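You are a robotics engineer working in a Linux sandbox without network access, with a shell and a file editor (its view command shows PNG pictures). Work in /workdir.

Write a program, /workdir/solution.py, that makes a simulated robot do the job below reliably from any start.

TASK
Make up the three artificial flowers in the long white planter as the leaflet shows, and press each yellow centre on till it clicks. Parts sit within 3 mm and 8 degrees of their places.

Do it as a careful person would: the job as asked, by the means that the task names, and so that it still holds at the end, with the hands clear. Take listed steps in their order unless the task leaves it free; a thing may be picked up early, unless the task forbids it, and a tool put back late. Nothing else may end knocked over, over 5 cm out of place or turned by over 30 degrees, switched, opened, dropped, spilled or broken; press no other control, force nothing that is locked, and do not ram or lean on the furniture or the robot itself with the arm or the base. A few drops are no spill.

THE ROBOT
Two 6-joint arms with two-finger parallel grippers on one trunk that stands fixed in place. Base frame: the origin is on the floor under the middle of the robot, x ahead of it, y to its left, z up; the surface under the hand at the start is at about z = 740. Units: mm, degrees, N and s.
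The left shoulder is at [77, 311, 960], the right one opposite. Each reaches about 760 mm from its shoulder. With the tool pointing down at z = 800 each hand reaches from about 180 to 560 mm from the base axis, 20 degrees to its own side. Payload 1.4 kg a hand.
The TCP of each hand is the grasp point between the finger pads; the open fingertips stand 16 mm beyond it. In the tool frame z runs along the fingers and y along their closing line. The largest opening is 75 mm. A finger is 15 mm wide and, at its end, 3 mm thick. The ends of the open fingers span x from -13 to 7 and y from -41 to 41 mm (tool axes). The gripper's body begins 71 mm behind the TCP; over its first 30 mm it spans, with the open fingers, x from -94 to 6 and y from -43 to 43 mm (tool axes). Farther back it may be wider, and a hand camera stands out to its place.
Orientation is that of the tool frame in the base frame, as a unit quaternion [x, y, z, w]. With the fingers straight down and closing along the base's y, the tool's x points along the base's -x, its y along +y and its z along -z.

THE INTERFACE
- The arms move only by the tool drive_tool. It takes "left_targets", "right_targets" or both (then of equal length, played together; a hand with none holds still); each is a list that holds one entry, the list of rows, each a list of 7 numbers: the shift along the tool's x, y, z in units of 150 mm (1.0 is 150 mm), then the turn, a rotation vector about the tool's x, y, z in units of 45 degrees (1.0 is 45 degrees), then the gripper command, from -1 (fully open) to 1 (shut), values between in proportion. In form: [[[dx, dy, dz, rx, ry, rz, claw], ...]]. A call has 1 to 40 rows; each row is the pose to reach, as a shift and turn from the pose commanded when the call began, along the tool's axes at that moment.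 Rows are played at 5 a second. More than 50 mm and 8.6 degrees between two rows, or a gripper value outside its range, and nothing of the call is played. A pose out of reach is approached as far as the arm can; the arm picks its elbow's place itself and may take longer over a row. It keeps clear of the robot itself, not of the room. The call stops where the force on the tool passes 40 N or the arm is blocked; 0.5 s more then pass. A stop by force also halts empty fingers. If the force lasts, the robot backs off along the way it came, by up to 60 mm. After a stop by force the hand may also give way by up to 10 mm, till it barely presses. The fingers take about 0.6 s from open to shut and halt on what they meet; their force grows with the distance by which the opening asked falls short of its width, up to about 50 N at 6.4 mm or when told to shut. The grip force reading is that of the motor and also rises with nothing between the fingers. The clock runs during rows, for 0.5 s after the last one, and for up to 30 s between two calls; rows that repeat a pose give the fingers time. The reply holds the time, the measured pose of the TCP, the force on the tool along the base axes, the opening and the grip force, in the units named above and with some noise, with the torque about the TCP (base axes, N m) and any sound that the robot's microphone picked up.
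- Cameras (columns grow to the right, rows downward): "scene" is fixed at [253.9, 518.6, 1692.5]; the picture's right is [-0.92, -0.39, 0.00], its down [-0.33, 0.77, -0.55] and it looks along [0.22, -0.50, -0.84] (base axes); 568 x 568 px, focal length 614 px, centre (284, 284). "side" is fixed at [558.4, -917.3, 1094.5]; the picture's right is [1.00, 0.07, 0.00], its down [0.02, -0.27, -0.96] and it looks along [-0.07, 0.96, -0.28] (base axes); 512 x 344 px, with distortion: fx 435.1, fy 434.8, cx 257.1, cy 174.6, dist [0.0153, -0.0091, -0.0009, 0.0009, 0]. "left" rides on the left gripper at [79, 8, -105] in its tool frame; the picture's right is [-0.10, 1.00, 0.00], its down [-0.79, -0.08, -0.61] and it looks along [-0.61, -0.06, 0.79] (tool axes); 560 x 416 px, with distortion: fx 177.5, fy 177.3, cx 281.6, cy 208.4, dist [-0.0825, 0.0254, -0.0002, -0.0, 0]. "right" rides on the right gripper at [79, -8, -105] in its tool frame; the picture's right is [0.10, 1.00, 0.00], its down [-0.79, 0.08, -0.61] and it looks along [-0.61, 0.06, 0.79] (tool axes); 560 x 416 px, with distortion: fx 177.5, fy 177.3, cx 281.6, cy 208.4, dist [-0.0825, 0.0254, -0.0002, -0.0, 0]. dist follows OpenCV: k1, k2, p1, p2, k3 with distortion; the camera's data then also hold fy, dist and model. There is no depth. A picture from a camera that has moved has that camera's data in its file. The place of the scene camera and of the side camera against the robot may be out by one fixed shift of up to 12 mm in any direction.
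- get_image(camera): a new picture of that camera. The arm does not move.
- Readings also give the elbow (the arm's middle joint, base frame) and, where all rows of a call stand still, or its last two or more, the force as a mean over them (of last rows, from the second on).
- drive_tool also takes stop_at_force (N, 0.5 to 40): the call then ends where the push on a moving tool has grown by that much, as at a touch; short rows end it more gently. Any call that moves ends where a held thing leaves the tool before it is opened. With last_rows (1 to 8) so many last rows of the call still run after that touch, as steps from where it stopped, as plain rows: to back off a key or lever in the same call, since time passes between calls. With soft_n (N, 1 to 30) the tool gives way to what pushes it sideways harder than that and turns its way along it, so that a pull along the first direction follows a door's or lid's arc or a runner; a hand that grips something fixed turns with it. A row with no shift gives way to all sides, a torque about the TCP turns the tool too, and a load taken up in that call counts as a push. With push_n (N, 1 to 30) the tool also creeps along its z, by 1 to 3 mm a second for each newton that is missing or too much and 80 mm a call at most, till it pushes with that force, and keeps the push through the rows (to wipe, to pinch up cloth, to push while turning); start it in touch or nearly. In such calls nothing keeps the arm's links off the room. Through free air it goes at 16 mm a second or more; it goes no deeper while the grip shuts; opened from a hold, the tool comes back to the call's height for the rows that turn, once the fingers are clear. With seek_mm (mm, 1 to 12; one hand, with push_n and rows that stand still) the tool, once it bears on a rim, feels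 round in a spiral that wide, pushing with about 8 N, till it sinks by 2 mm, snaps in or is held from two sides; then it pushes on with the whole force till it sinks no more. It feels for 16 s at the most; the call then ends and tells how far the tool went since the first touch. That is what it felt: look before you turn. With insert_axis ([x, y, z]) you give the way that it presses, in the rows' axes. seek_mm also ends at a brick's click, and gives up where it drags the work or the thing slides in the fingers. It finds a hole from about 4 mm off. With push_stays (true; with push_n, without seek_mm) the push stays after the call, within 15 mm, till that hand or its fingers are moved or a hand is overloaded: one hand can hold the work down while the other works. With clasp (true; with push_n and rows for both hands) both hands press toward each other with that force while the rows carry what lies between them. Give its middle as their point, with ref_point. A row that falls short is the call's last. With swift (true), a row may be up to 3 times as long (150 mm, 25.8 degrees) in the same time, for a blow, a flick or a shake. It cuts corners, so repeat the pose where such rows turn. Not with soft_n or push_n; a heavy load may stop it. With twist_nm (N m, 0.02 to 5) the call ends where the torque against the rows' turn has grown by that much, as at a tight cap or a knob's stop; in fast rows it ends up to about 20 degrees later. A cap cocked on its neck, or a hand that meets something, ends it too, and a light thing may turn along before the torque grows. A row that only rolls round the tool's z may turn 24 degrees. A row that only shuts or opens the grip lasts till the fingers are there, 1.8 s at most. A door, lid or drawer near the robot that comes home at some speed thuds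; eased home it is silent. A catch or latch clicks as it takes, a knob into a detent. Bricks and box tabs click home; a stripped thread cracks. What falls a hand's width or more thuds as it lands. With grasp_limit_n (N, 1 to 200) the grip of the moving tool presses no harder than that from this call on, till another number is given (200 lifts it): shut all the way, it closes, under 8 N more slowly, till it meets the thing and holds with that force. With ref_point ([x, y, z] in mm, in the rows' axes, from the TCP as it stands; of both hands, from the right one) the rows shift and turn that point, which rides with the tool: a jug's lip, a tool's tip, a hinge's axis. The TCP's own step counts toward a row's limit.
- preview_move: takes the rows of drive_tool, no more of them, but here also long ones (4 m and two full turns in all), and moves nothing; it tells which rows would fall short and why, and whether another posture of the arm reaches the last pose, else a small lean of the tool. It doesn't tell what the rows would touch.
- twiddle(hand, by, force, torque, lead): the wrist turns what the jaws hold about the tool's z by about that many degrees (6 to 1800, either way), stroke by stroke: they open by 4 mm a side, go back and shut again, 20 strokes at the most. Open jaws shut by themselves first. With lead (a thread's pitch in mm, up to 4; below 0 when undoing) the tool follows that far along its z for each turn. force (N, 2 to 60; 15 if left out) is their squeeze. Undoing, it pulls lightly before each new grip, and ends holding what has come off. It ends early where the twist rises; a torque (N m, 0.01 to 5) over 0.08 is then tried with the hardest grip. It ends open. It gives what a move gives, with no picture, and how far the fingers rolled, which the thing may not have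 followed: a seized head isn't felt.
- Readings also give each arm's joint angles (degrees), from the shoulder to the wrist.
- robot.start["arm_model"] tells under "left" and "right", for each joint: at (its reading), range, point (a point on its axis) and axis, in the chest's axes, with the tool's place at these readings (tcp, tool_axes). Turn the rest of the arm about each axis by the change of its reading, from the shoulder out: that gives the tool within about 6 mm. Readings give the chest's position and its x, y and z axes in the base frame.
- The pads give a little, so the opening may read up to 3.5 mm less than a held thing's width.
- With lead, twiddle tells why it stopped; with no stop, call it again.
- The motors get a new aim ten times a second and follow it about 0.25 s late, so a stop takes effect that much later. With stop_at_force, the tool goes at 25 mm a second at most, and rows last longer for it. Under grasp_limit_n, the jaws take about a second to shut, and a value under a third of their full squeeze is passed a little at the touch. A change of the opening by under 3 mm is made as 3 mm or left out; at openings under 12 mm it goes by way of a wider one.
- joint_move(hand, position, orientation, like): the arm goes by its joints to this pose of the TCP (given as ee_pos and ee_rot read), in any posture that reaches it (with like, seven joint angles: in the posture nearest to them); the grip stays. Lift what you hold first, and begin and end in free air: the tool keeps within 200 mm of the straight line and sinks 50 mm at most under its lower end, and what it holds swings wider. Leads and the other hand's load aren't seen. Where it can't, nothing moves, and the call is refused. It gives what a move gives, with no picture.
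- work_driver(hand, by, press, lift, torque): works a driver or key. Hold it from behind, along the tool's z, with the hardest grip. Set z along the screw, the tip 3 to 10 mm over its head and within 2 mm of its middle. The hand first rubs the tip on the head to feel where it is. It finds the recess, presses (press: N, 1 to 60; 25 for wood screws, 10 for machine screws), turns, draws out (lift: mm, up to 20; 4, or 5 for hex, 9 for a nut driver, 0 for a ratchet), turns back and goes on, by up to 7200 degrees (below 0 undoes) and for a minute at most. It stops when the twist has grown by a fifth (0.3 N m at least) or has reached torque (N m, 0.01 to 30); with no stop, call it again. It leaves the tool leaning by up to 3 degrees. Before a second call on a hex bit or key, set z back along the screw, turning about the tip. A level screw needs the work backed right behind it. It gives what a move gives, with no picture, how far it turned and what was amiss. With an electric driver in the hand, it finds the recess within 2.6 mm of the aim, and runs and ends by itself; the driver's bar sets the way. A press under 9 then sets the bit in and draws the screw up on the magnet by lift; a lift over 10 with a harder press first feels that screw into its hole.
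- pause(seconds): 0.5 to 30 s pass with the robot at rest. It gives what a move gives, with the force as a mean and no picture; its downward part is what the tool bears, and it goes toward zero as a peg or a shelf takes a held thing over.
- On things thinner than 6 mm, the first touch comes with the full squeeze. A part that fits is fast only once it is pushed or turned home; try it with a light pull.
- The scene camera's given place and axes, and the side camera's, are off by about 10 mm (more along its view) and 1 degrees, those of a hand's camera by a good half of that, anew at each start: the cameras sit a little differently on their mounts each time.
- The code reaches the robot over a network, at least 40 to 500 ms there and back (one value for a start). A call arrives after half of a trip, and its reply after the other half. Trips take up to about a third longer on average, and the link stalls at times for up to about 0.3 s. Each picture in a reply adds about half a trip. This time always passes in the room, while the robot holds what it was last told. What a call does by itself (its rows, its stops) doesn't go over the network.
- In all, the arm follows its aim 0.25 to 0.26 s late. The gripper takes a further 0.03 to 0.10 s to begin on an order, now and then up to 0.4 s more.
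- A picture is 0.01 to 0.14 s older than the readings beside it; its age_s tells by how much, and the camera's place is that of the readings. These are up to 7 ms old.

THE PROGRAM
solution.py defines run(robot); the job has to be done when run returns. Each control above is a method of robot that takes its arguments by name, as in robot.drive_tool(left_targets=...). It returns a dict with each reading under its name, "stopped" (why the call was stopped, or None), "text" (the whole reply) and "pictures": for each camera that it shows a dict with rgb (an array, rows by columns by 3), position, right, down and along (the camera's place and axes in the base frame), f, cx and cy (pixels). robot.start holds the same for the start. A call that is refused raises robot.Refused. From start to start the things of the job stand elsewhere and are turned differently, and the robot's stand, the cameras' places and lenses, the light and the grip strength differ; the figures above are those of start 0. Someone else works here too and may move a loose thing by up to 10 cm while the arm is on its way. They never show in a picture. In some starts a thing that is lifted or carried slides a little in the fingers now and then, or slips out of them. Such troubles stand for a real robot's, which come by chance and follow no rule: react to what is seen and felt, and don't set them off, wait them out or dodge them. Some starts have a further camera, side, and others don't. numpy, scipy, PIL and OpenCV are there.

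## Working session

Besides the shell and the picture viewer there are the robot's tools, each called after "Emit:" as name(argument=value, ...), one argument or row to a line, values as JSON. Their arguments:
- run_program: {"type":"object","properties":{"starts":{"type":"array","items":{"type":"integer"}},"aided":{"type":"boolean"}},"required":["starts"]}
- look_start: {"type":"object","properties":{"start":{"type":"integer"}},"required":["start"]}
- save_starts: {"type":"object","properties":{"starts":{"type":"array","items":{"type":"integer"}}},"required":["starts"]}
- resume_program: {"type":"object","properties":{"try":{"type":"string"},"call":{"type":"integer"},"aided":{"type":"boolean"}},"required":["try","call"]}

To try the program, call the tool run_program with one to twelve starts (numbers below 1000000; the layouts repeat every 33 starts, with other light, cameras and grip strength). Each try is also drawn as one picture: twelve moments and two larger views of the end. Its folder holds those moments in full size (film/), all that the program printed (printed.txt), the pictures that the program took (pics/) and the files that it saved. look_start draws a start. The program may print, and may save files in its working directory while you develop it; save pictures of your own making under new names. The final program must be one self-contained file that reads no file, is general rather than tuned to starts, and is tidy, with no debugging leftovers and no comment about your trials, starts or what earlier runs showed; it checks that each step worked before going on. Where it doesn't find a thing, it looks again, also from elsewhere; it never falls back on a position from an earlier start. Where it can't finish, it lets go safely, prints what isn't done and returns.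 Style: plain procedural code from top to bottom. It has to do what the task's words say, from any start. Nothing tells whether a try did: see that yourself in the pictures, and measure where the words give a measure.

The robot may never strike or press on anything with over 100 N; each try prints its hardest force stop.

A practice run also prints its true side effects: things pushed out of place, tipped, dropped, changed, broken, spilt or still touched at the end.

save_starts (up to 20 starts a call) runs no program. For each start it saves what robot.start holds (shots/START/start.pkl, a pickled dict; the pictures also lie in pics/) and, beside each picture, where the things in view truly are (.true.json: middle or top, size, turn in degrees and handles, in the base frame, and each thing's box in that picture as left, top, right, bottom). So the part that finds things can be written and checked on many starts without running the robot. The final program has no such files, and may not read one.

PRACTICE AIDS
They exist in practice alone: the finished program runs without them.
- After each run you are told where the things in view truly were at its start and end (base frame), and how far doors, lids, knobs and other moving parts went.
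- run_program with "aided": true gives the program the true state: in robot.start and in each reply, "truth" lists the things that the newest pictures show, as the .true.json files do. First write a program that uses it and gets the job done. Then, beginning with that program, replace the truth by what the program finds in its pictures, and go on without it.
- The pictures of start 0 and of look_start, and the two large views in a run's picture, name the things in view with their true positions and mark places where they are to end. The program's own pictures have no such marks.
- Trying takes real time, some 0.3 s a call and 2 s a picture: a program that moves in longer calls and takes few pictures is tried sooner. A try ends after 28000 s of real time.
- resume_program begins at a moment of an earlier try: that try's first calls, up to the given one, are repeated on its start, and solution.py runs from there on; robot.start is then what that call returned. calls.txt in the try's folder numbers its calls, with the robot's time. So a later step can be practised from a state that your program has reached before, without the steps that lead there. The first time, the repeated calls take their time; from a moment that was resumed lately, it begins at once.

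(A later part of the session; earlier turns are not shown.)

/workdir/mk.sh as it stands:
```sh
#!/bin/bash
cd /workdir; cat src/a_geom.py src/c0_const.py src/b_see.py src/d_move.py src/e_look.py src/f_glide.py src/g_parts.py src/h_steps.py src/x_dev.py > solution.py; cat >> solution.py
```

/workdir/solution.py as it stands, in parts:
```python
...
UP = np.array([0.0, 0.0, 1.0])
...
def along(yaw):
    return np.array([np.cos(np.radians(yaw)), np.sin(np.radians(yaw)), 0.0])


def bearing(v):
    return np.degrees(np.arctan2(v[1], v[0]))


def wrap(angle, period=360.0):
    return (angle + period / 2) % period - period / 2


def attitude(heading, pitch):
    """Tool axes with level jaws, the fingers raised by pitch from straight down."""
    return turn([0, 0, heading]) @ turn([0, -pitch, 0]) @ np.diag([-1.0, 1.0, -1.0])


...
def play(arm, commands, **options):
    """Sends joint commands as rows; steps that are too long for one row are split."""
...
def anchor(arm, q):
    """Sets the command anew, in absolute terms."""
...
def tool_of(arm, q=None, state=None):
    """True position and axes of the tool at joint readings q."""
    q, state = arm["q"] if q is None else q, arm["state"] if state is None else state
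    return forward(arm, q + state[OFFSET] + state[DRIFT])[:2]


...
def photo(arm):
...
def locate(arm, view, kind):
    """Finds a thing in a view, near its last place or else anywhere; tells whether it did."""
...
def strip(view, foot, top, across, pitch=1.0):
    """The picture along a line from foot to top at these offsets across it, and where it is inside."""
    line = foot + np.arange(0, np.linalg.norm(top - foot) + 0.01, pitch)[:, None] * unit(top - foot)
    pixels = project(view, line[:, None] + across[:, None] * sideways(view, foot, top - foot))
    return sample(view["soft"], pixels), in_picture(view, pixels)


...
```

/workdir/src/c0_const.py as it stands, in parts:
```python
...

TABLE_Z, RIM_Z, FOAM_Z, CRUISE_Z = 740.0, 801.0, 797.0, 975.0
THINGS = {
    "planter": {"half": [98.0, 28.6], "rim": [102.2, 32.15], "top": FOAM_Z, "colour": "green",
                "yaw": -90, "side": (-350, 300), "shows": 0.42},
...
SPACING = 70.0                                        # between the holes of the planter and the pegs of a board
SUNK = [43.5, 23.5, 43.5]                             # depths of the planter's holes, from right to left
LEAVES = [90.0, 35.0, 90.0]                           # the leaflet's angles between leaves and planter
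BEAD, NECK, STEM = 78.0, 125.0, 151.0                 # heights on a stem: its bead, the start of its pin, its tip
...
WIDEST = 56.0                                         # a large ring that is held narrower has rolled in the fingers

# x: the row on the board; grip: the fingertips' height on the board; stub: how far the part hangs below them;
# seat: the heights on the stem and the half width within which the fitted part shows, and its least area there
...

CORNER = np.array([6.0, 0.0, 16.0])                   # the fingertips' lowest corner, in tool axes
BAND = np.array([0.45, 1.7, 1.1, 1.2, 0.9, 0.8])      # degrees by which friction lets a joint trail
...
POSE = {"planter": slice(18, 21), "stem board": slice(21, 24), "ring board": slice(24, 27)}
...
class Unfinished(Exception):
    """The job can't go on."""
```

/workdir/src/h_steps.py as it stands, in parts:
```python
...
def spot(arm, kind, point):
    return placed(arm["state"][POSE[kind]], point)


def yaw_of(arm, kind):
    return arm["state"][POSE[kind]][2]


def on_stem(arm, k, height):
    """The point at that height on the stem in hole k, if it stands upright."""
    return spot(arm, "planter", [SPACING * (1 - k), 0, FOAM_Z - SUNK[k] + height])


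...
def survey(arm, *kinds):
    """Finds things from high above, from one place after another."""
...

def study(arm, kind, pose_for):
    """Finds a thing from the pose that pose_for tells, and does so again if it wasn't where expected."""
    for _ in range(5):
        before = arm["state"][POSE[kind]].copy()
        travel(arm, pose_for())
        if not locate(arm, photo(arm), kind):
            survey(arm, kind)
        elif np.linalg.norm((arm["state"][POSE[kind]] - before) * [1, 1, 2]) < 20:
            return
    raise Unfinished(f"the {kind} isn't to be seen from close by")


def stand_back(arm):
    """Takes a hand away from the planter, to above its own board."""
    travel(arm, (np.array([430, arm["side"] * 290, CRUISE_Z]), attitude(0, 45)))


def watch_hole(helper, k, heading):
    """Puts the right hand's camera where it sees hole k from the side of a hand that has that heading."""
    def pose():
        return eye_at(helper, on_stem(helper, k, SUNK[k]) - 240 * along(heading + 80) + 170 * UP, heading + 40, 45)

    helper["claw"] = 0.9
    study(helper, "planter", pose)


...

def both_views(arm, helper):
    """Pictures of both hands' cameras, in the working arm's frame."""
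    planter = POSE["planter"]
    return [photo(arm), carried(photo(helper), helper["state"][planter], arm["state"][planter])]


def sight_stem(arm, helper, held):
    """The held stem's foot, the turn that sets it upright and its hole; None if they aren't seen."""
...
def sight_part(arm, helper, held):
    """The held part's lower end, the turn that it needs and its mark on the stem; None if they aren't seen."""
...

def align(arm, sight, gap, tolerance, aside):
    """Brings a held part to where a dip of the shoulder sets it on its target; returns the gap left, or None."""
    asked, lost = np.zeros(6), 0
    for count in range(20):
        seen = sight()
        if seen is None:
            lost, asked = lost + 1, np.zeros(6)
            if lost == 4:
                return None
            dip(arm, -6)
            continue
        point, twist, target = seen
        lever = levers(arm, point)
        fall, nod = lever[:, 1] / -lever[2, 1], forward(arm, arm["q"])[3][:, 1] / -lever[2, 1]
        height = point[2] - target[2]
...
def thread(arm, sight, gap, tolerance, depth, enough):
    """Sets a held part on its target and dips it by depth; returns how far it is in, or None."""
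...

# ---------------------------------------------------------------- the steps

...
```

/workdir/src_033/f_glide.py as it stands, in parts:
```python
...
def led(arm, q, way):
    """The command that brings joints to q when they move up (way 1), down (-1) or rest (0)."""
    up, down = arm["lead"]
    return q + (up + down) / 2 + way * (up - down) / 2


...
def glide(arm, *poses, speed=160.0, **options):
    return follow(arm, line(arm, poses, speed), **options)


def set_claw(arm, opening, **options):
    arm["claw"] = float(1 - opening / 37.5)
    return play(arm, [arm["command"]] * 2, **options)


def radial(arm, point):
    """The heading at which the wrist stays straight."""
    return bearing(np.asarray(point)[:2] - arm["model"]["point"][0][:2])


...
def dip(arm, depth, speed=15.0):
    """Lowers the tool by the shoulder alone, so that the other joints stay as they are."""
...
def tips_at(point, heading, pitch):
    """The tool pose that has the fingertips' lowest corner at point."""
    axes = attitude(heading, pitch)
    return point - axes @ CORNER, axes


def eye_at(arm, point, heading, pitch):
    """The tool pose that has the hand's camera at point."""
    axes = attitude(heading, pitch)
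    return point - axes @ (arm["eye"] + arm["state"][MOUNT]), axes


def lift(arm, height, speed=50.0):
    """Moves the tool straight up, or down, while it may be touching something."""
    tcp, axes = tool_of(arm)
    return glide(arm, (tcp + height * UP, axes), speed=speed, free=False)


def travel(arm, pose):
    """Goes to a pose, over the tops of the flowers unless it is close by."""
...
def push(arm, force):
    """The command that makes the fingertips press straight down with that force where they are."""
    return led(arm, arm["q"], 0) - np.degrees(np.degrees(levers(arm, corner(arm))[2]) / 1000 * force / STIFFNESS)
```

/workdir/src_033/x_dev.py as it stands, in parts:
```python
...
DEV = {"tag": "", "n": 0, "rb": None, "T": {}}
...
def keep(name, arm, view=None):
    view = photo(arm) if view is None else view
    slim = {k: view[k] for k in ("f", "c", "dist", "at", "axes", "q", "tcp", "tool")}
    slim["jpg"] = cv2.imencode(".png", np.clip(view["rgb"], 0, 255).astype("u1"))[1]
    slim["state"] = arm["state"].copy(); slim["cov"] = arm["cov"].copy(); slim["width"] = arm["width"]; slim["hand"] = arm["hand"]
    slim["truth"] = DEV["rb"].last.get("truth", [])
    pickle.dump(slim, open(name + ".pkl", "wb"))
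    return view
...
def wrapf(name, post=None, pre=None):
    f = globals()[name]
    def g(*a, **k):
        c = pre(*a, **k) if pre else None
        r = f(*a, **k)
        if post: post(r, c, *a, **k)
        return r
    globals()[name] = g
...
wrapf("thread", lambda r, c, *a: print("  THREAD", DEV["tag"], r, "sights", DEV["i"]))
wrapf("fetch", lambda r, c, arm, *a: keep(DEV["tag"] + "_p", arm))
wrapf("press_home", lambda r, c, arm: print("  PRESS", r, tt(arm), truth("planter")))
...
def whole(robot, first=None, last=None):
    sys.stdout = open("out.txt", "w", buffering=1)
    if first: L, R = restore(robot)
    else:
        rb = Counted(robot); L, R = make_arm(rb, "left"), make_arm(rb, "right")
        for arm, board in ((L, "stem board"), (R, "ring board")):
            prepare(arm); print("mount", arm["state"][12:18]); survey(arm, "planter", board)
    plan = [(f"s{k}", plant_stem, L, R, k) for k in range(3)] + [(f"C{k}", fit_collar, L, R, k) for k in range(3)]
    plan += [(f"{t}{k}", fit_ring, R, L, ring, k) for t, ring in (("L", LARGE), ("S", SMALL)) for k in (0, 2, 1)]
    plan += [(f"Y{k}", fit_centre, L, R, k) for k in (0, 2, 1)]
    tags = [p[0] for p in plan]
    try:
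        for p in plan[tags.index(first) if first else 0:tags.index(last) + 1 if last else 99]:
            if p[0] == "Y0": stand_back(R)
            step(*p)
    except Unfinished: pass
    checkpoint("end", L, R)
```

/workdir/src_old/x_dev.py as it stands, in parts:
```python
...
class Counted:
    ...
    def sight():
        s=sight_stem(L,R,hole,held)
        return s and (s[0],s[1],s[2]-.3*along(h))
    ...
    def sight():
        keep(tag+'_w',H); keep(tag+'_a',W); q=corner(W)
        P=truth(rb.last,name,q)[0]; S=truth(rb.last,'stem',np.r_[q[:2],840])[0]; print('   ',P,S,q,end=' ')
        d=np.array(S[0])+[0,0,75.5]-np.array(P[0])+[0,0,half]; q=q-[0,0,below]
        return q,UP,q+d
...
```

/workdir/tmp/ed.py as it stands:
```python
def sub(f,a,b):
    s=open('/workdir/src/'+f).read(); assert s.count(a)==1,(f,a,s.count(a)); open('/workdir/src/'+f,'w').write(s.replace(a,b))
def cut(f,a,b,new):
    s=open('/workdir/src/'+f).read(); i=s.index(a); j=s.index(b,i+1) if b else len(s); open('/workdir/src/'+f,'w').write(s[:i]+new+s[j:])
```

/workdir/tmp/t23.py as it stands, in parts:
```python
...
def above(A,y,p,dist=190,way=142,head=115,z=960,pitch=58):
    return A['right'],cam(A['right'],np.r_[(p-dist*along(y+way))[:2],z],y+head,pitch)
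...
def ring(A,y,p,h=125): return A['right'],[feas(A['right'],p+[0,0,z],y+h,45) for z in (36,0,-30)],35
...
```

```bash
cd /workdir/tmp && python - <<'E'
from ed import *
cut('c0_const.py','# x: the row on the board;','CORNER =','''# x: the row on the board; grip: the fingertips' height there; stub: how far the part hangs below them;
# stages: the mark on the stem, the gap above it and the tolerance to align to, the dip past it and its least;
# seat: the heights on the stem and the half width within which the fitted part shows, and its least area there
STALK = {"name": "stem", "board": "stem board", "x": 60.0, "grip": 848.0, "pitch": 55,
         "opening": 37.5, "width": 5.6, "squeeze": 200, "seat": (90, 150, 12, 100)}
COLLAR = {"name": "leaf collar", "board": "stem board", "x": -10.0, "grip": 771.0, "stub": 9.0, "pitch": 55,
          "opening": 30, "width": 12.5, "squeeze": 25, "seat": (75, 110, 40, 100),
          "stages": [(STEM - 13, 24, 0.8, 2, -6), (NECK, 10, 0.45, 12, 5)]}
CENTRE = {"name": "centre", "board": "stem board", "x": -78.0, "grip": 771.0, "stub": 9.0, "pitch": 55,
          "opening": 30, "width": 10.9, "squeeze": 200, "seat": (146, 166, 10, 30),
          "stages": [(STEM, 10, 0.35, 10, 3.5)]}
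LARGE = {"name": "large ring", "board": "ring board", "x": 40.0, "grip": 753.0, "stub": 5.0, "pitch": 45,
         "opening": 66, "width": 55.4, "squeeze": 25, "seat": (122, 145, 30, 200),
         "stages": [(STEM, 13, 0.45, 13, 5)], "heading": 127, "pink": -1, "onto": 23.0, "petals": 7}
SMALL = {"name": "small ring", "board": "ring board", "x": -45.0, "grip": 754.0, "stub": 6.0, "pitch": 45,
         "opening": 52, "width": 37.6, "squeeze": 25, "seat": (145, 168, 20, 50),
         "stages": [(STEM, 13, 0.45, 10, 5)], "heading": 120, "pink": 1, "onto": 10.0, "petals": 6}

''')
cut('h_steps.py','def study(','def stand_back(','''def shift_of(arm, kind):
    """Looks at a thing again; tells how far it is from where it was expected, or None if it isn't seen."""
    before = arm["state"][POSE[kind]].copy()
    if not locate(arm, photo(arm), kind):
        return None
    return np.linalg.norm((arm["state"][POSE[kind]] - before) * [1, 1, 2])


def study(arm, kind, pose_for):
    """Finds a thing from the pose that pose_for tells, and does so again if it wasn't where expected."""
    for _ in range(5):
        travel(arm, pose_for())
        shift = shift_of(arm, kind)
        if shift is None:
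            survey(arm, kind)
        elif shift < 20:
            return
    raise Unfinished(f"the {kind} isn't to be seen from close by")


''')
cut('h_steps.py','def watch_hole(','def both_views(','''def watch_hole(helper, k, way):
    """Puts the right hand's camera where it looks at hole k along the bearing way."""
    helper["claw"] = 0.9
    study(helper, "planter",
          lambda: eye_at(helper, on_stem(helper, k, SUNK[k]) - 240 * along(way) + 170 * UP, way - 40, 45))


def watch_from_above(helper, k, aside):
    """Puts the right hand's camera where it sees the whole of stem k from a little above."""
    def pose(distance=225, z=990, heading=122, pitch=42):
        yaw = yaw_of(helper, "planter") + aside
        return eye_at(helper, np.r_[(on_stem(helper, k, 0) - distance * along(yaw + 148))[:2], z], yaw + heading, pitch)

    study(helper, "planter", pose)
    glide(helper, pose(190, 960, 109, 58))


def watch_from_below(helper, k, aside):
    """Puts the left hand's camera where it looks up at the tip of stem k, past the leaves."""
    def pose(distance=190, drop=-60, turned=10, pitch=45):
        tip, way = on_stem(helper, k, STEM), yaw_of(helper, "planter") + 60
        way = max(way, radial(helper, tip - 170 * along(way) + [0, 65, 0]) - 48) + aside
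        return eye_at(helper, tip - distance * along(way) - drop * UP, way - turned, pitch)

    study(helper, "planter", pose)
    glide(helper, pose(170, 0, 30, 80), pose(170, 65, 30, 90))


def watch(arm, helper, part, k, aside=0):
    """Takes the working hand away and the helper's camera to where it will see a part go on stem k."""
    stand_back(arm)
    helper["claw"] = 0.9
    (watch_from_below if "petals" in part else watch_from_above)(helper, k, aside)


''')
sub('h_steps.py','''    for count in range(20):
        seen = sight()
''','''    for count in range(20):
        check_load(arm)
        seen = sight()
''')
cut('h_steps.py','def align(','def align(' ,'def align(') if False else None
sub('h_steps.py','def align(arm,','''def check_load(arm):
    """Makes sure that the fingers still hold their part."""
    part = arm["load"]["part"]
    if arm["width"] < part["width"] - min(6, part["width"] / 2):
        del arm["load"]
        raise Unfinished(f"a {part['name']} has slipped out of the fingers")


def align(arm,''')
cut('h_steps.py','# ---------------------------------------------------------------- the steps',None,'''# ---------------------------------------------------------------- taking, setting on and letting go

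def grasp(arm, part):
    """Shuts the fingers on a part and lifts it; tells whether they have it."""
    pose = tool_of(arm)
    set_claw(arm, 0, grasp_limit_n=part["squeeze"])
    play(arm, [arm["command"]] * 3)
    if abs(arm["width"] - part["width"]) > 2.6:
        set_claw(arm, part["opening"])
        lift(arm, 30)
        return False
    arm["load"] = {"part": part, "from": pose}
    lift(arm, 25)
    check_load(arm)
    return True


def behind(arm, point, back, up):
    """The pose for holding a stem at point, drawn back and raised."""
    heading = radial(arm, point)
    return point - back * along(heading) + up * UP, attitude(heading, STALK["pitch"])


def take_stem(arm, k):
    """Draws a stem out of the board."""
    def pose(back, up):
        return behind(arm, spot(arm, "stem board", [STALK["x"], SPACING * (k - 1), STALK["grip"]]), back, up)

    for _ in range(3):
        arm["claw"] = claw_for(STALK["opening"])
        study(arm, "stem board", lambda: pose(150, 30))
        glide(arm, pose(50, 0), pose(0, 0), speed=90)
        if grasp(arm, STALK):
            return
    raise Unfinished("a stem can't be taken from the board")


def fetch(arm, part, peg, turned):
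    """Takes a part from its peg, the hand's heading being the board's plus turned."""
    def pose(back, up):
        heading = yaw_of(arm, part["board"]) + turned
        point = spot(arm, part["board"], [part["x"], SPACING * peg, part["grip"]])
        return tips_at(point + (1 - back) * along(heading) + up * UP, heading, part["pitch"])

    anchor(arm, led(arm, arm["q"], 0))
    for _ in range(4):
        arm["claw"] = claw_for(part["opening"])
        study(arm, part["board"], lambda: pose(70, 70))
        glide(arm, pose(0, 95), pose(0, 72), speed=90)
        shift = shift_of(arm, part["board"])
        if shift is None or shift > 20:
            continue
        glide(arm, pose(0, 45), pose(0, 22), speed=60)
        glide(arm, pose(0, 0), speed=40)
        if grasp(arm, part):
            return
    raise Unfinished(f"a {part['name']} can't be taken from its peg")


def bring(arm, part, k, heading):
    """Carries the held part to above the tip of stem k; returns what is known of the two."""
    def pose(back, up, raised=2.5):
        way = yaw_of(arm, "planter") + heading
        point = on_stem(arm, k, STEM + part["stub"] + up) - back * along(way)
        return tips_at(point, way, part["pitch"] + raised)

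    study(arm, "planter", lambda: pose(60, 55))
    glide(arm, pose(0, 30), pose(0, 16), speed=70)
    axes = pose(0, 0, 0)[1]
    return {"part": part, "k": k, "axes": axes, "point": CORNER - part["stub"] * UP @ axes,
            "rise": 9.0 if "petals" in part else 4.0}


def set_on(arm, helper, part, k, heading):
    """Threads the held part on stem k, if need be watched from another side; returns how that stands."""
    for aside in ASIDE:
        if aside:
            lift(arm, 35)
            watch(arm, helper, part, k, aside)
        bare = photo(helper)
        held = bring(arm, part, k, heading)
        for mark, *stage in part["stages"]:
            held["mark"] = mark
            sunk = thread(arm, lambda: sight_part(arm, helper, held), *stage)
            if sunk is None:
                break
        else:
            return dict(held, sunk=sunk, bare=bare)
    raise Unfinished(f"a {part['name']} doesn't go on its stem")


def let_go(arm):
    """Opens the fingers a little and takes them straight up off the stem, then back."""
    set_claw(arm, arm.pop("load")["part"]["width"] + 9)
    lift(arm, 25)
    tcp, axes = tool_of(arm)
    back = along(bearing(axes[:, 2]))
    glide(arm, (tcp - 25 * back + 25 * UP, axes), (np.r_[(tcp - 80 * back)[:2], CRUISE_Z], axes))


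def put_back(arm):
    """Returns what a hand still holds to where it came from, and lets go of it there."""
    if "load" in arm:
        tcp, axes = arm["load"]["from"]
        lift(arm, 35)
        travel(arm, (tcp + 35 * UP, axes))
        glide(arm, (tcp, axes), speed=25, free=False)
        let_go(arm)


def confirm(helper, held):
    """Makes sure that the helper's camera now sees a part at its seat, where it saw none before."""
    (low, high, half, least), k = held["part"]["seat"], held["k"]
    ends = [on_stem(helper, k, height + held["rise"]) for height in (low, high)]
    for _ in range(2):
        old, new = (np.sqrt(strip(view, *ends, np.arange(-half, half + 1.0))[0] + 4) for view in (held["bare"], photo(helper)))
        print("  CONFIRM", (np.linalg.norm(new - old, axis=2) > 1).sum(), least); keep(DEV["tag"] + "_b", helper, held["bare"]); DEV["rise"] = held["rise"]  # DEV
        if (np.linalg.norm(new - old, axis=2) > 1).sum() > least:
            return
    raise Unfinished(f"a {held['part']['name']} isn't in its place after it was let go")


def press_home(arm):
    """Presses straight down in short pushes of growing force; tells whether the click was heard."""
    for force in (15, 18, 21, 24, 26):
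        play(arm, [push(arm, 4)] + [push(arm, 8)] * 3)
        reply = play(arm, [push(arm, force)] * 2 + [push(arm, 5)] * 2, swift=True)
        if "heard" in reply:
            break
    play(arm, [push(arm, 2), push(arm, 0)])
    play(arm, [push(arm, 0)])
    return any(sound in reply.get("heard", "") for sound in ("snap", "click"))


# ---------------------------------------------------------------- the leaflet's steps

def plant_stem(arm, helper, k):
    def pose(back, up):
        return behind(arm, on_stem(arm, k, SUNK[k]), back, up)

    take_stem(arm, k)
    tcp, axes = arm["load"]["from"]
    held = {"part": STALK, "k": k, "point": (FOOT_Z - tcp[2]) * UP @ axes, "up": UP @ axes, "rise": 0}
    for aside in ASIDE:
        study(arm, "planter", lambda: pose(50, 135))
        watch_hole(helper, k, radial(arm, on_stem(arm, k, 0)) + 80 + aside)
        held["bare"] = photo(helper)
        glide(arm, pose(0, 130), pose(0, 119), speed=70)
        sunk = thread(arm, lambda: sight_stem(arm, helper, held), 9, 0.35, 12, 4)
        if sunk is not None:
            break
    else:
        raise Unfinished("a stem doesn't go into its hole")
    lift(arm, sunk + 3 - SUNK[k], 30)
    set_claw(arm, 25)
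    del arm["load"]
    tcp, axes = tool_of(arm)
    back = along(radial(arm, tcp))
    glide(arm, (tcp - 50 * back + 10 * UP, axes), (tcp - 90 * back + 80 * UP, axes), speed=120, free=False)
    confirm(helper, held)


def fit_collar(arm, helper, k):
    turned = (-22, 0, -18)[k]
    watch(arm, helper, COLLAR, k)
    fetch(arm, COLLAR, k - 1, turned)
    held = set_on(arm, helper, COLLAR, k, LEAVES[k] + turned)
    lift(arm, held["sunk"] - 50, 30)
    let_go(arm)
    confirm(helper, held)


def fit_ring(arm, helper, ring, k):
    watch(arm, helper, ring, k)
    peg, period = ring["pink"] * (-1, 1, 0)[k], 360 / ring["petals"]
    best = radial(arm, spot(arm, "ring board", [ring["x"], SPACING * peg, 0])) - yaw_of(arm, "ring board")
    fetch(arm, ring, peg, best + wrap(90 + ring["heading"] - best, period))
    rolled = 3.0 * max(WIDEST - arm["width"], 0) if ring is LARGE else 0
    held = set_on(arm, helper, ring, k, ring["heading"] - rolled)
    if ring["onto"] - held["sunk"] > 3:
        dip(arm, ring["onto"] - held["sunk"])
    let_go(arm)
    confirm(helper, held)


def fit_centre(arm, helper, k):
    watch(arm, helper, CENTRE, k)
    fetch(arm, CENTRE, k - 1, 0)
    held = set_on(arm, helper, CENTRE, k, radial(arm, on_stem(arm, k, 0)) - yaw_of(arm, "planter"))
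    clicked = press_home(arm)
    let_go(arm)
    if not clicked:
        raise Unfinished("a centre doesn't click")
    confirm(helper, held)
''')
sub('c0_const.py','TABLE_Z, RIM_Z, FOAM_Z, CRUISE_Z = 740.0, 801.0, 797.0, 975.0\n','TABLE_Z, RIM_Z, FOAM_Z, CRUISE_Z = 740.0, 801.0, 797.0, 975.0\nFOOT_Z = 744.0                                        # the foot of a stem that stands in its board\n')
sub('c0_const.py','CORNER = np.array','ASIDE = (0, 7, -7)                                    # degrees round the stem, for one look after another\nCORNER = np.array')
sub('f_glide.py','''def set_claw(arm, opening, **options):
    arm["claw"] = float(1 - opening / 37.5)
''','''def claw_for(opening):
    return float(1 - opening / 37.5)


def set_claw(arm, opening, **options):
    arm["claw"] = claw_for(opening)
''')
sub('x_dev.py','''            if p[0] == "Y0": stand_back(R)
''','''            if p[0] == "Y0": stand_back(R)
''')
sub('x_dev.py','''    except Unfinished: pass
''','''    except Unfinished:
        put_back(L); put_back(R)
    stand_back(L); stand_back(R)
''')
sub('x_dev.py','''wrapf("fetch",''','''wrapf("watch", lambda r, c, arm, helper, part, k, aside=0: aside and print("  NOTE watch again", DEV["tag"], aside))
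wrapf("grasp", lambda r, c, arm, part: r or print("  NOTE grasp failed", DEV["tag"]))
wrapf("shift_of", lambda r, c, arm, kind: (r is None or r > 20) and print("  NOTE shift", DEV["tag"], arm["hand"], kind, r))
wrapf("fetch",''')
E
cd .. && ./mk.sh <<'E'
def run(robot): whole(robot)
E
python -m pyflakes solution.py 2>/dev/null | head; python -c "import solution"; grep -h "heard\|!!" runs/032*/out.txt | sort | awk '{print $3,$4,$5,$6}' | sort | uniq -c; grep -c "locate.*False" runs/032*/out.txt
```

```text
     21 drive_tool None snap 
      1 drive_tool stopped in row
runs/032_start100/out.txt:1
runs/032_start102/out.txt:0
runs/032_start105/out.txt:1
runs/032_start109/out.txt:2
runs/032_start112/out.txt:0
runs/032_start116/out.txt:0
runs/032_start119/out.txt:0
runs/032_start124/out.txt:1
```

```bash
cd /workdir/tmp && python - <<'E'
from ed import *
sub('h_steps.py','''    """Opens the fingers a little and takes them straight up off the stem, then back."""''','''    """Opens the fingers a little and takes them straight up off the stem, then away."""''')
sub('h_steps.py','''(np.r_[(tcp - 80 * back)[:2], CRUISE_Z], axes))
''','''(np.r_[(tcp - 80 * back)[:2], CRUISE_Z], axes))
    stand_back(arm)
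''')
sub('x_dev.py','''            if p[0] == "Y0": stand_back(R)
''','')
sub('x_dev.py','''wrapf("fetch",''','''def _let(r, c, arm): DEV["let"] = DEV["rb"].n
wrapf("fetch",''')
E
cd .. && ./mk.sh <<'E'
def run(robot): whole(robot)
E
python -c "import solution"
```

```text
(no output)
```

Emit:
run_program(
  starts=[132,134,136,137,139,140,141,142],
  aided=true,
)

```text
start 132: the program ran to its end; ended at 894 s after 686 calls; force stops 0; side effects: none; picture: runs/034_start132/film.png
truly, at the start (base frame, mm): flower planter middle [531.0, -54.0, 770.0], turned -84.0 degrees; flower stem middle [647.0, 335.0, 819.0], turned 60.0 degrees; leaf collar middle [587.0, 371.0, 772.0], turned -30.0 degrees; large petal ring middle [570.0, -323.0, 756.0], turned 93.0 degrees; small petal ring middle [489.0, -398.0, 757.0], turned 93.0 degrees; flower stem middle [612.0, 275.0, 819.0], turned 60.0 degrees; leaf collar middle [552.0, 310.0, 772.0], turned -30.0 degrees; large petal ring middle [574.0, -393.0, 756.0], turned 93.0 degrees; small petal ring middle [482.0, -258.0, 757.0], turned 93.0 degrees; flower stem middle [577.0, 215.0, 819.0], turned 60.0 degrees; leaf collar middle [516.0, 250.0, 772.0], turned -30.0 degrees; large petal ring middle [567.0, -253.0, 756.0], turned 93.0 degrees; small petal ring middle [485.0, -328.0, 757.0], turned 93.0 degrees; flower centre middle [528.0, 405.0, 770.0], turned 60.0 degrees; flower centre middle [493.0, 345.0, 770.0], turned 60.0 degrees; flower centre middle [458.0, 285.0, 770.0], turned 60.0 degrees
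truly, at the end (base frame, mm): flower planter middle [531.0, -54.0, 770.0], turned -85.0 degrees; flower stem middle [525.0, 15.0, 829.0], turned 23.0 degrees; leaf collar middle [525.0, 15.0, 839.0], turned 6.0 degrees; large petal ring middle [524.0, 16.0, 887.0], turned 120.0 degrees; small petal ring middle [538.0, -124.0, 897.0], turned 155.0 degrees; flower stem middle [531.0, -54.0, 849.0], turned 27.0 degrees; leaf collar middle [532.0, -53.0, 859.0], turned -48.0 degrees; large petal ring middle [530.0, -53.0, 907.0], turned 120.0 degrees; small petal ring middle [531.0, -54.0, 917.0], turned 95.0 degrees; flower stem middle [538.0, -123.0, 829.0], turned 33.0 degrees; leaf collar middle [538.0, -123.0, 839.0], turned 6.0 degrees; large petal ring middle [537.0, -123.0, 887.0], turned 121.0 degrees; small petal ring middle [524.0, 15.0, 897.0], turned 154.0 degrees; flower centre middle [525.0, 15.0, 906.0], turned 59.0 degrees; flower centre middle [531.0, -54.0, 926.0], turned 54.0 degrees; flower centre middle [538.0, -123.0, 906.0], turned 46.0 degrees

start 134: the program ran to its end; ended at 848 s after 669 calls; force stops 0; side effects: none; picture: runs/034_start134/film.png
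truly, at the start (base frame, mm): flower planter middle [533.0, -47.0, 770.0], turned -100.0 degrees; flower stem middle [608.0, 382.0, 819.0], turned 113.0 degrees; leaf collar middle [543.0, 354.0, 772.0], turned 23.0 degrees; large petal ring middle [549.0, -321.0, 756.0], turned 96.0 degrees; small petal ring middle [472.0, -400.0, 757.0], turned 96.0 degrees; flower stem middle [635.0, 317.0, 819.0], turned 113.0 degrees; leaf collar middle [570.0, 290.0, 772.0], turned 23.0 degrees; large petal ring middle [556.0, -391.0, 756.0], turned 96.0 degrees; small petal ring middle [458.0, -261.0, 757.0], turned 96.0 degrees; flower stem middle [662.0, 252.0, 819.0], turned 113.0 degrees; leaf collar middle [597.0, 225.0, 772.0], turned 23.0 degrees; large petal ring middle [542.0, -251.0, 756.0], turned 96.0 degrees; small petal ring middle [465.0, -330.0, 757.0], turned 96.0 degrees; flower centre middle [480.0, 328.0, 770.0], turned 113.0 degrees; flower centre middle [508.0, 263.0, 770.0], turned 113.0 degrees; flower centre middle [535.0, 199.0, 770.0], turned 113.0 degrees
truly, at the end (base frame, mm): flower planter middle [534.0, -47.0, 770.0], turned -100.0 degrees; flower stem middle [546.0, 21.0, 829.0], turned 66.0 degrees; leaf collar middle [546.0, 21.0, 839.0], turned -9.0 degrees; large petal ring middle [546.0, 22.0, 887.0], turned 98.0 degrees; small petal ring middle [522.0, -116.0, 897.0], turned 137.0 degrees; flower stem middle [534.0, -48.0, 849.0], turned 74.0 degrees; leaf collar middle [533.0, -48.0, 859.0], turned -65.0 degrees; large petal ring middle [532.0, -47.0, 907.0], turned 154.0 degrees; small petal ring middle [533.0, -47.0, 917.0], turned 138.0 degrees; flower stem middle [522.0, -116.0, 829.0], turned 74.0 degrees; leaf collar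 middle [522.0, -116.0, 839.0], turned -8.0 degrees; large petal ring middle [522.0, -115.0, 887.0], turned 83.0 degrees; small petal ring middle [546.0, 21.0, 897.0], turned 131.0 degrees; flower centre middle [546.0, 21.0, 906.0], turned 56.0 degrees; flower centre middle [534.0, -47.0, 926.0], turned 54.0 degrees; flower centre middle [522.0, -116.0, 906.0], turned 48.0 degrees

start 136: the program ran to its end; ended at 1000 s after 713 calls; force stops 0; side effects: none; picture: runs/034_start136/film.png
truly, at the start (base frame, mm): flower planter middle [531.0, -31.0, 770.0], turned -93.0 degrees; flower stem middle [611.0, 378.0, 819.0], turned 94.0 degrees; leaf collar middle [541.0, 373.0, 772.0], turned 4.0 degrees; large petal ring middle [585.0, -309.0, 756.0], turned 90.0 degrees; small petal ring middle [500.0, -380.0, 757.0], turned 90.0 degrees; flower stem middle [616.0, 308.0, 819.0], turned 94.0 degrees; leaf collar middle [546.0, 303.0, 772.0], turned 4.0 degrees; large petal ring middle [585.0, -379.0, 756.0], turned 90.0 degrees; small petal ring middle [500.0, -240.0, 757.0], turned 90.0 degrees; flower stem middle [621.0, 238.0, 819.0], turned 94.0 degrees; leaf collar middle [551.0, 233.0, 772.0], turned 4.0 degrees; large petal ring middle [585.0, -239.0, 756.0], turned 90.0 degrees; small petal ring middle [500.0, -310.0, 757.0], turned 90.0 degrees; flower centre middle [473.0, 368.0, 770.0], turned 94.0 degrees; flower centre middle [478.0, 299.0, 770.0], turned 94.0 degrees; flower centre middle [483.0, 229.0, 770.0], turned 94.0 degrees
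truly, at the end (base frame, mm): flower planter middle [530.0, -31.0, 770.0], turned -92.0 degrees; flower stem middle [367.0, 387.0, 756.0], turned 149.0 degrees; leaf collar middle [362.0, 379.0, 757.0], turned -26.0 degrees; large petal ring middle [338.0, 338.0, 765.0], turned 174.0 degrees; small petal ring middle [527.0, -101.0, 897.0], turned 151.0 degrees; flower stem middle [530.0, -31.0, 849.0], turned 58.0 degrees; leaf collar middle [530.0, -31.0, 859.0], turned -56.0 degrees; large petal ring middle [530.0, -30.0, 907.0], turned 115.0 degrees; small petal ring middle [530.0, -31.0, 917.0], turned 91.0 degrees; flower stem middle [527.0, -101.0, 829.0], turned 60.0 degrees; leaf collar middle [527.0, -101.0, 839.0], turned 2.0 degrees; large petal ring middle [527.0, -101.0, 887.0], turned 115.0 degrees; small petal ring middle [333.0, 329.0, 767.0], turned -48.0 degrees; flower centre middle [329.0, 322.0, 769.0], turned 150.0 degrees; flower centre middle [530.0, -31.0, 926.0], turned 52.0 degrees; flower centre middle [527.0, -101.0, 906.0], turned 49.0 degrees

start 137: the program ran to its end; ended at 813 s after 553 calls; force stops 0; side effects: none; picture: runs/034_start137/film.png
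truly, at the start (base frame, mm): flower planter middle [537.0, -59.0, 770.0], turned -81.0 degrees; flower stem middle [624.0, 357.0, 819.0], turned 97.0 degrees; leaf collar middle [555.0, 347.0, 772.0], turned 7.0 degrees; large petal ring middle [585.0, -309.0, 756.0], turned 90.0 degrees; small petal ring middle [500.0, -380.0, 757.0], turned 90.0 degrees; flower stem middle [633.0, 287.0, 819.0], turned 97.0 degrees; leaf collar middle [564.0, 278.0, 772.0], turned 7.0 degrees; large petal ring middle [585.0, -379.0, 756.0], turned 90.0 degrees; small petal ring middle [500.0, -240.0, 757.0], turned 90.0 degrees; flower stem middle [642.0, 218.0, 819.0], turned 97.0 degrees; leaf collar middle [573.0, 209.0, 772.0], turned 7.0 degrees; large petal ring middle [585.0, -239.0, 756.0], turned 90.0 degrees; small petal ring middle [500.0, -310.0, 757.0], turned 90.0 degrees; flower centre middle [487.0, 339.0, 770.0], turned 97.0 degrees; flower centre middle [496.0, 269.0, 770.0], turned 97.0 degrees; flower centre middle [505.0, 200.0, 770.0], turned 97.0 degrees
truly, at the end (base frame, mm): flower planter middle [537.0, -59.0, 770.0], turned -81.0 degrees; flower stem middle [526.0, 10.0, 829.0], turned 65.0 degrees; leaf collar middle [526.0, 11.0, 839.0], turned 16.0 degrees; large petal ring middle [526.0, 11.0, 887.0], turned 124.0 degrees; small petal ring middle [547.0, -128.0, 897.0], turned 158.0 degrees; flower stem middle [537.0, -59.0, 849.0], turned 64.0 degrees; leaf collar middle [537.0, -59.0, 859.0], turned -45.0 degrees; large petal ring middle [536.0, -58.0, 907.0], turned 124.0 degrees; small petal ring middle [499.0, -241.0, 757.0], turned 90.0 degrees; flower stem middle [548.0, -128.0, 829.0], turned 69.0 degrees; leaf collar middle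 [548.0, -128.0, 839.0], turned 10.0 degrees; large petal ring middle [547.0, -128.0, 887.0], turned 125.0 degrees; small petal ring middle [499.0, -310.0, 757.0], turned 89.0 degrees; flower centre middle [487.0, 339.0, 770.0], turned 97.0 degrees; flower centre middle [496.0, 270.0, 770.0], turned 97.0 degrees; flower centre middle [505.0, 200.0, 770.0], turned 97.0 degrees

start 139: the program ran to its end; ended at 894 s after 656 calls; force stops 0; side effects: none; picture: runs/034_start139/film.png
truly, at the start (base frame, mm): flower planter middle [515.0, -70.0, 770.0], turned -90.0 degrees; flower stem middle [636.0, 357.0, 819.0], turned 100.0 degrees; leaf collar middle [568.0, 345.0, 772.0], turned 10.0 degrees; large petal ring middle [576.0, -323.0, 756.0], turned 92.0 degrees; small petal ring middle [494.0, -397.0, 757.0], turned 92.0 degrees; flower stem middle [648.0, 288.0, 819.0], turned 100.0 degrees; leaf collar middle [580.0, 276.0, 772.0], turned 10.0 degrees; large petal ring middle [579.0, -393.0, 756.0], turned 92.0 degrees; small petal ring middle [489.0, -257.0, 757.0], turned 92.0 degrees; flower stem middle [660.0, 219.0, 819.0], turned 100.0 degrees; leaf collar middle [592.0, 207.0, 772.0], turned 10.0 degrees; large petal ring middle [574.0, -253.0, 756.0], turned 92.0 degrees; small petal ring middle [491.0, -327.0, 757.0], turned 92.0 degrees; flower centre middle [501.0, 333.0, 770.0], turned 100.0 degrees; flower centre middle [512.0, 264.0, 770.0], turned 100.0 degrees; flower centre middle [524.0, 195.0, 770.0], turned 100.0 degrees
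truly, at the end (base frame, mm): flower planter middle [515.0, -70.0, 770.0], turned -90.0 degrees; flower stem middle [515.0, 0.0, 829.0], turned 63.0 degrees; leaf collar middle [515.0, 0.0, 839.0], turned 1.0 degrees; large petal ring middle [515.0, 1.0, 887.0], turned 115.0 degrees; small petal ring middle [514.0, -140.0, 897.0], turned 150.0 degrees; flower stem middle [515.0, -69.0, 849.0], turned 62.0 degrees; leaf collar middle [514.0, -70.0, 859.0], turned -53.0 degrees; large petal ring middle [514.0, -69.0, 907.0], turned 118.0 degrees; small petal ring middle [514.0, -70.0, 917.0], turned 89.0 degrees; flower stem middle [515.0, -140.0, 829.0], turned 60.0 degrees; leaf collar middle [515.0, -140.0, 839.0], turned 0.0 degrees; large petal ring middle [514.0, -139.0, 887.0], turned 116.0 degrees; small petal ring middle [515.0, 0.0, 897.0], turned 149.0 degrees; flower centre middle [515.0, 0.0, 906.0], turned 56.0 degrees; flower centre middle [515.0, -69.0, 926.0], turned 52.0 degrees; flower centre middle [515.0, -140.0, 906.0], turned 46.0 degrees

start 140: the program ran to its end; ended at 1044 s after 656 calls; force stops 0; side effects: none; picture: runs/034_start140/film.png
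truly, at the start (base frame, mm): flower planter middle [554.0, -66.0, 770.0], turned -87.0 degrees; flower stem middle [662.0, 363.0, 819.0], turned 69.0 degrees; leaf collar middle [597.0, 388.0, 772.0], turned -21.0 degrees; large petal ring middle [560.0, -324.0, 756.0], turned 94.0 degrees; small petal ring middle [480.0, -401.0, 757.0], turned 94.0 degrees; flower stem middle [637.0, 298.0, 819.0], turned 69.0 degrees; leaf collar middle [572.0, 323.0, 772.0], turned -21.0 degrees; large petal ring middle [565.0, -393.0, 756.0], turned 94.0 degrees; small petal ring middle [470.0, -261.0, 757.0], turned 94.0 degrees; flower stem middle [611.0, 232.0, 819.0], turned 69.0 degrees; leaf collar middle [546.0, 257.0, 772.0], turned -21.0 degrees; large petal ring middle [554.0, -254.0, 756.0], turned 94.0 degrees; small petal ring middle [475.0, -331.0, 757.0], turned 94.0 degrees; flower centre middle [534.0, 413.0, 770.0], turned 69.0 degrees; flower centre middle [508.0, 348.0, 770.0], turned 69.0 degrees; flower centre middle [483.0, 282.0, 770.0], turned 69.0 degrees
truly, at the end (base frame, mm): flower planter middle [554.0, -66.0, 770.0], turned -87.0 degrees; flower stem middle [551.0, 3.0, 829.0], turned 33.0 degrees; leaf collar middle [550.0, 4.0, 839.0], turned 4.0 degrees; large petal ring middle [550.0, 4.0, 887.0], turned 118.0 degrees; small petal ring middle [557.0, -136.0, 897.0], turned 153.0 degrees; flower stem middle [554.0, -66.0, 849.0], turned 33.0 degrees; leaf collar middle [554.0, -66.0, 859.0], turned -52.0 degrees; large petal ring middle [553.0, -66.0, 907.0], turned 171.0 degrees; small petal ring middle [554.0, -66.0, 917.0], turned 91.0 degrees; flower stem middle [557.0, -136.0, 829.0], turned 34.0 degrees; leaf collar middle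 [557.0, -136.0, 839.0], turned 3.0 degrees; large petal ring middle [556.0, -136.0, 887.0], turned 118.0 degrees; small petal ring middle [550.0, 3.0, 897.0], turned 152.0 degrees; flower centre middle [551.0, 3.0, 906.0], turned 58.0 degrees; flower centre middle [554.0, -66.0, 926.0], turned 55.0 degrees; flower centre middle [557.0, -136.0, 906.0], turned 49.0 degrees

start 141: the program ran to its end; ended at 1030 s after 762 calls; force stops 0; side effects: none; picture: runs/034_start141/film.png
truly, at the start (base frame, mm): flower planter middle [520.0, -57.0, 770.0], turned -92.0 degrees; flower stem middle [623.0, 348.0, 819.0], turned 79.0 degrees; leaf collar middle [555.0, 361.0, 772.0], turned -11.0 degrees; large petal ring middle [576.0, -317.0, 756.0], turned 92.0 degrees; small petal ring middle [494.0, -391.0, 757.0], turned 92.0 degrees; flower stem middle [610.0, 279.0, 819.0], turned 79.0 degrees; leaf collar middle [541.0, 292.0, 772.0], turned -11.0 degrees; large petal ring middle [579.0, -387.0, 756.0], turned 92.0 degrees; small petal ring middle [488.0, -252.0, 757.0], turned 92.0 degrees; flower stem middle [597.0, 210.0, 819.0], turned 79.0 degrees; leaf collar middle [528.0, 223.0, 772.0], turned -11.0 degrees; large petal ring middle [573.0, -247.0, 756.0], turned 92.0 degrees; small petal ring middle [491.0, -322.0, 757.0], turned 92.0 degrees; flower centre middle [488.0, 374.0, 770.0], turned 79.0 degrees; flower centre middle [475.0, 305.0, 770.0], turned 79.0 degrees; flower centre middle [462.0, 236.0, 770.0], turned 79.0 degrees
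truly, at the end (base frame, mm): flower planter middle [520.0, -57.0, 770.0], turned -92.0 degrees; flower stem middle [522.0, 13.0, 829.0], turned 45.0 degrees; leaf collar middle [522.0, 13.0, 839.0], turned -2.0 degrees; large petal ring middle [522.0, 14.0, 887.0], turned 114.0 degrees; small petal ring middle [517.0, -127.0, 897.0], turned 148.0 degrees; flower stem middle [520.0, -57.0, 849.0], turned 43.0 degrees; leaf collar middle [520.0, -57.0, 859.0], turned -57.0 degrees; large petal ring middle [519.0, -56.0, 907.0], turned 114.0 degrees; small petal ring middle [519.0, -56.0, 917.0], turned 100.0 degrees; flower stem middle [517.0, -127.0, 829.0], turned 49.0 degrees; leaf collar middle [516.0, -127.0, 839.0], turned -2.0 degrees; large petal ring middle [516.0, -127.0, 887.0], turned 114.0 degrees; small petal ring middle [522.0, 13.0, 897.0], turned 146.0 degrees; flower centre middle [522.0, 13.0, 906.0], turned 58.0 degrees; flower centre middle [520.0, -57.0, 926.0], turned 54.0 degrees; flower centre middle [517.0, -127.0, 906.0], turned 90.0 degrees

start 142: the program ran to its end; ended at 1007 s after 670 calls; force stops 0; side effects: none; picture: runs/034_start142/film.png
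truly, at the start (base frame, mm): flower planter middle [531.0, -56.0, 770.0], turned -97.0 degrees; flower stem middle [619.0, 396.0, 819.0], turned 91.0 degrees; leaf collar middle [549.0, 394.0, 772.0], turned 1.0 degrees; large petal ring middle [572.0, -322.0, 756.0], turned 93.0 degrees; small petal ring middle [491.0, -397.0, 757.0], turned 93.0 degrees; flower stem middle [621.0, 326.0, 819.0], turned 91.0 degrees; leaf collar middle [551.0, 324.0, 772.0], turned 1.0 degrees; large petal ring middle [576.0, -392.0, 756.0], turned 93.0 degrees; small petal ring middle [483.0, -258.0, 757.0], turned 93.0 degrees; flower stem middle [623.0, 256.0, 819.0], turned 91.0 degrees; leaf collar middle [553.0, 254.0, 772.0], turned 1.0 degrees; large petal ring middle [568.0, -252.0, 756.0], turned 93.0 degrees; small petal ring middle [487.0, -327.0, 757.0], turned 93.0 degrees; flower centre middle [481.0, 393.0, 770.0], turned 91.0 degrees; flower centre middle [483.0, 323.0, 770.0], turned 91.0 degrees; flower centre middle [485.0, 253.0, 770.0], turned 91.0 degrees
truly, at the end (base frame, mm): flower planter middle [532.0, -57.0, 770.0], turned -97.0 degrees; flower stem middle [540.0, 12.0, 829.0], turned 51.0 degrees; leaf collar middle [540.0, 13.0, 839.0], turned -1.0 degrees; large petal ring middle [539.0, 13.0, 887.0], turned 109.0 degrees; small petal ring middle [523.0, -126.0, 897.0], turned 142.0 degrees; flower stem middle [532.0, -56.0, 849.0], turned 52.0 degrees; leaf collar middle [532.0, -57.0, 859.0], turned -62.0 degrees; large petal ring middle [531.0, -56.0, 907.0], turned 107.0 degrees; small petal ring middle [532.0, -57.0, 917.0], turned 83.0 degrees; flower stem middle [523.0, -126.0, 829.0], turned 55.0 degrees; leaf collar middle [523.0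, -126.0, 839.0], turned -6.0 degrees; large petal ring middle [523.0, -126.0, 887.0], turned 108.0 degrees; small petal ring middle [539.0, 12.0, 897.0], turned 141.0 degrees; flower centre middle [540.0, 12.0, 906.0], turned 53.0 degrees; flower centre middle [532.0, -56.0, 926.0], turned 55.0 degrees; flower centre middle [523.0, -126.0, 906.0], turned 48.0 degrees
```

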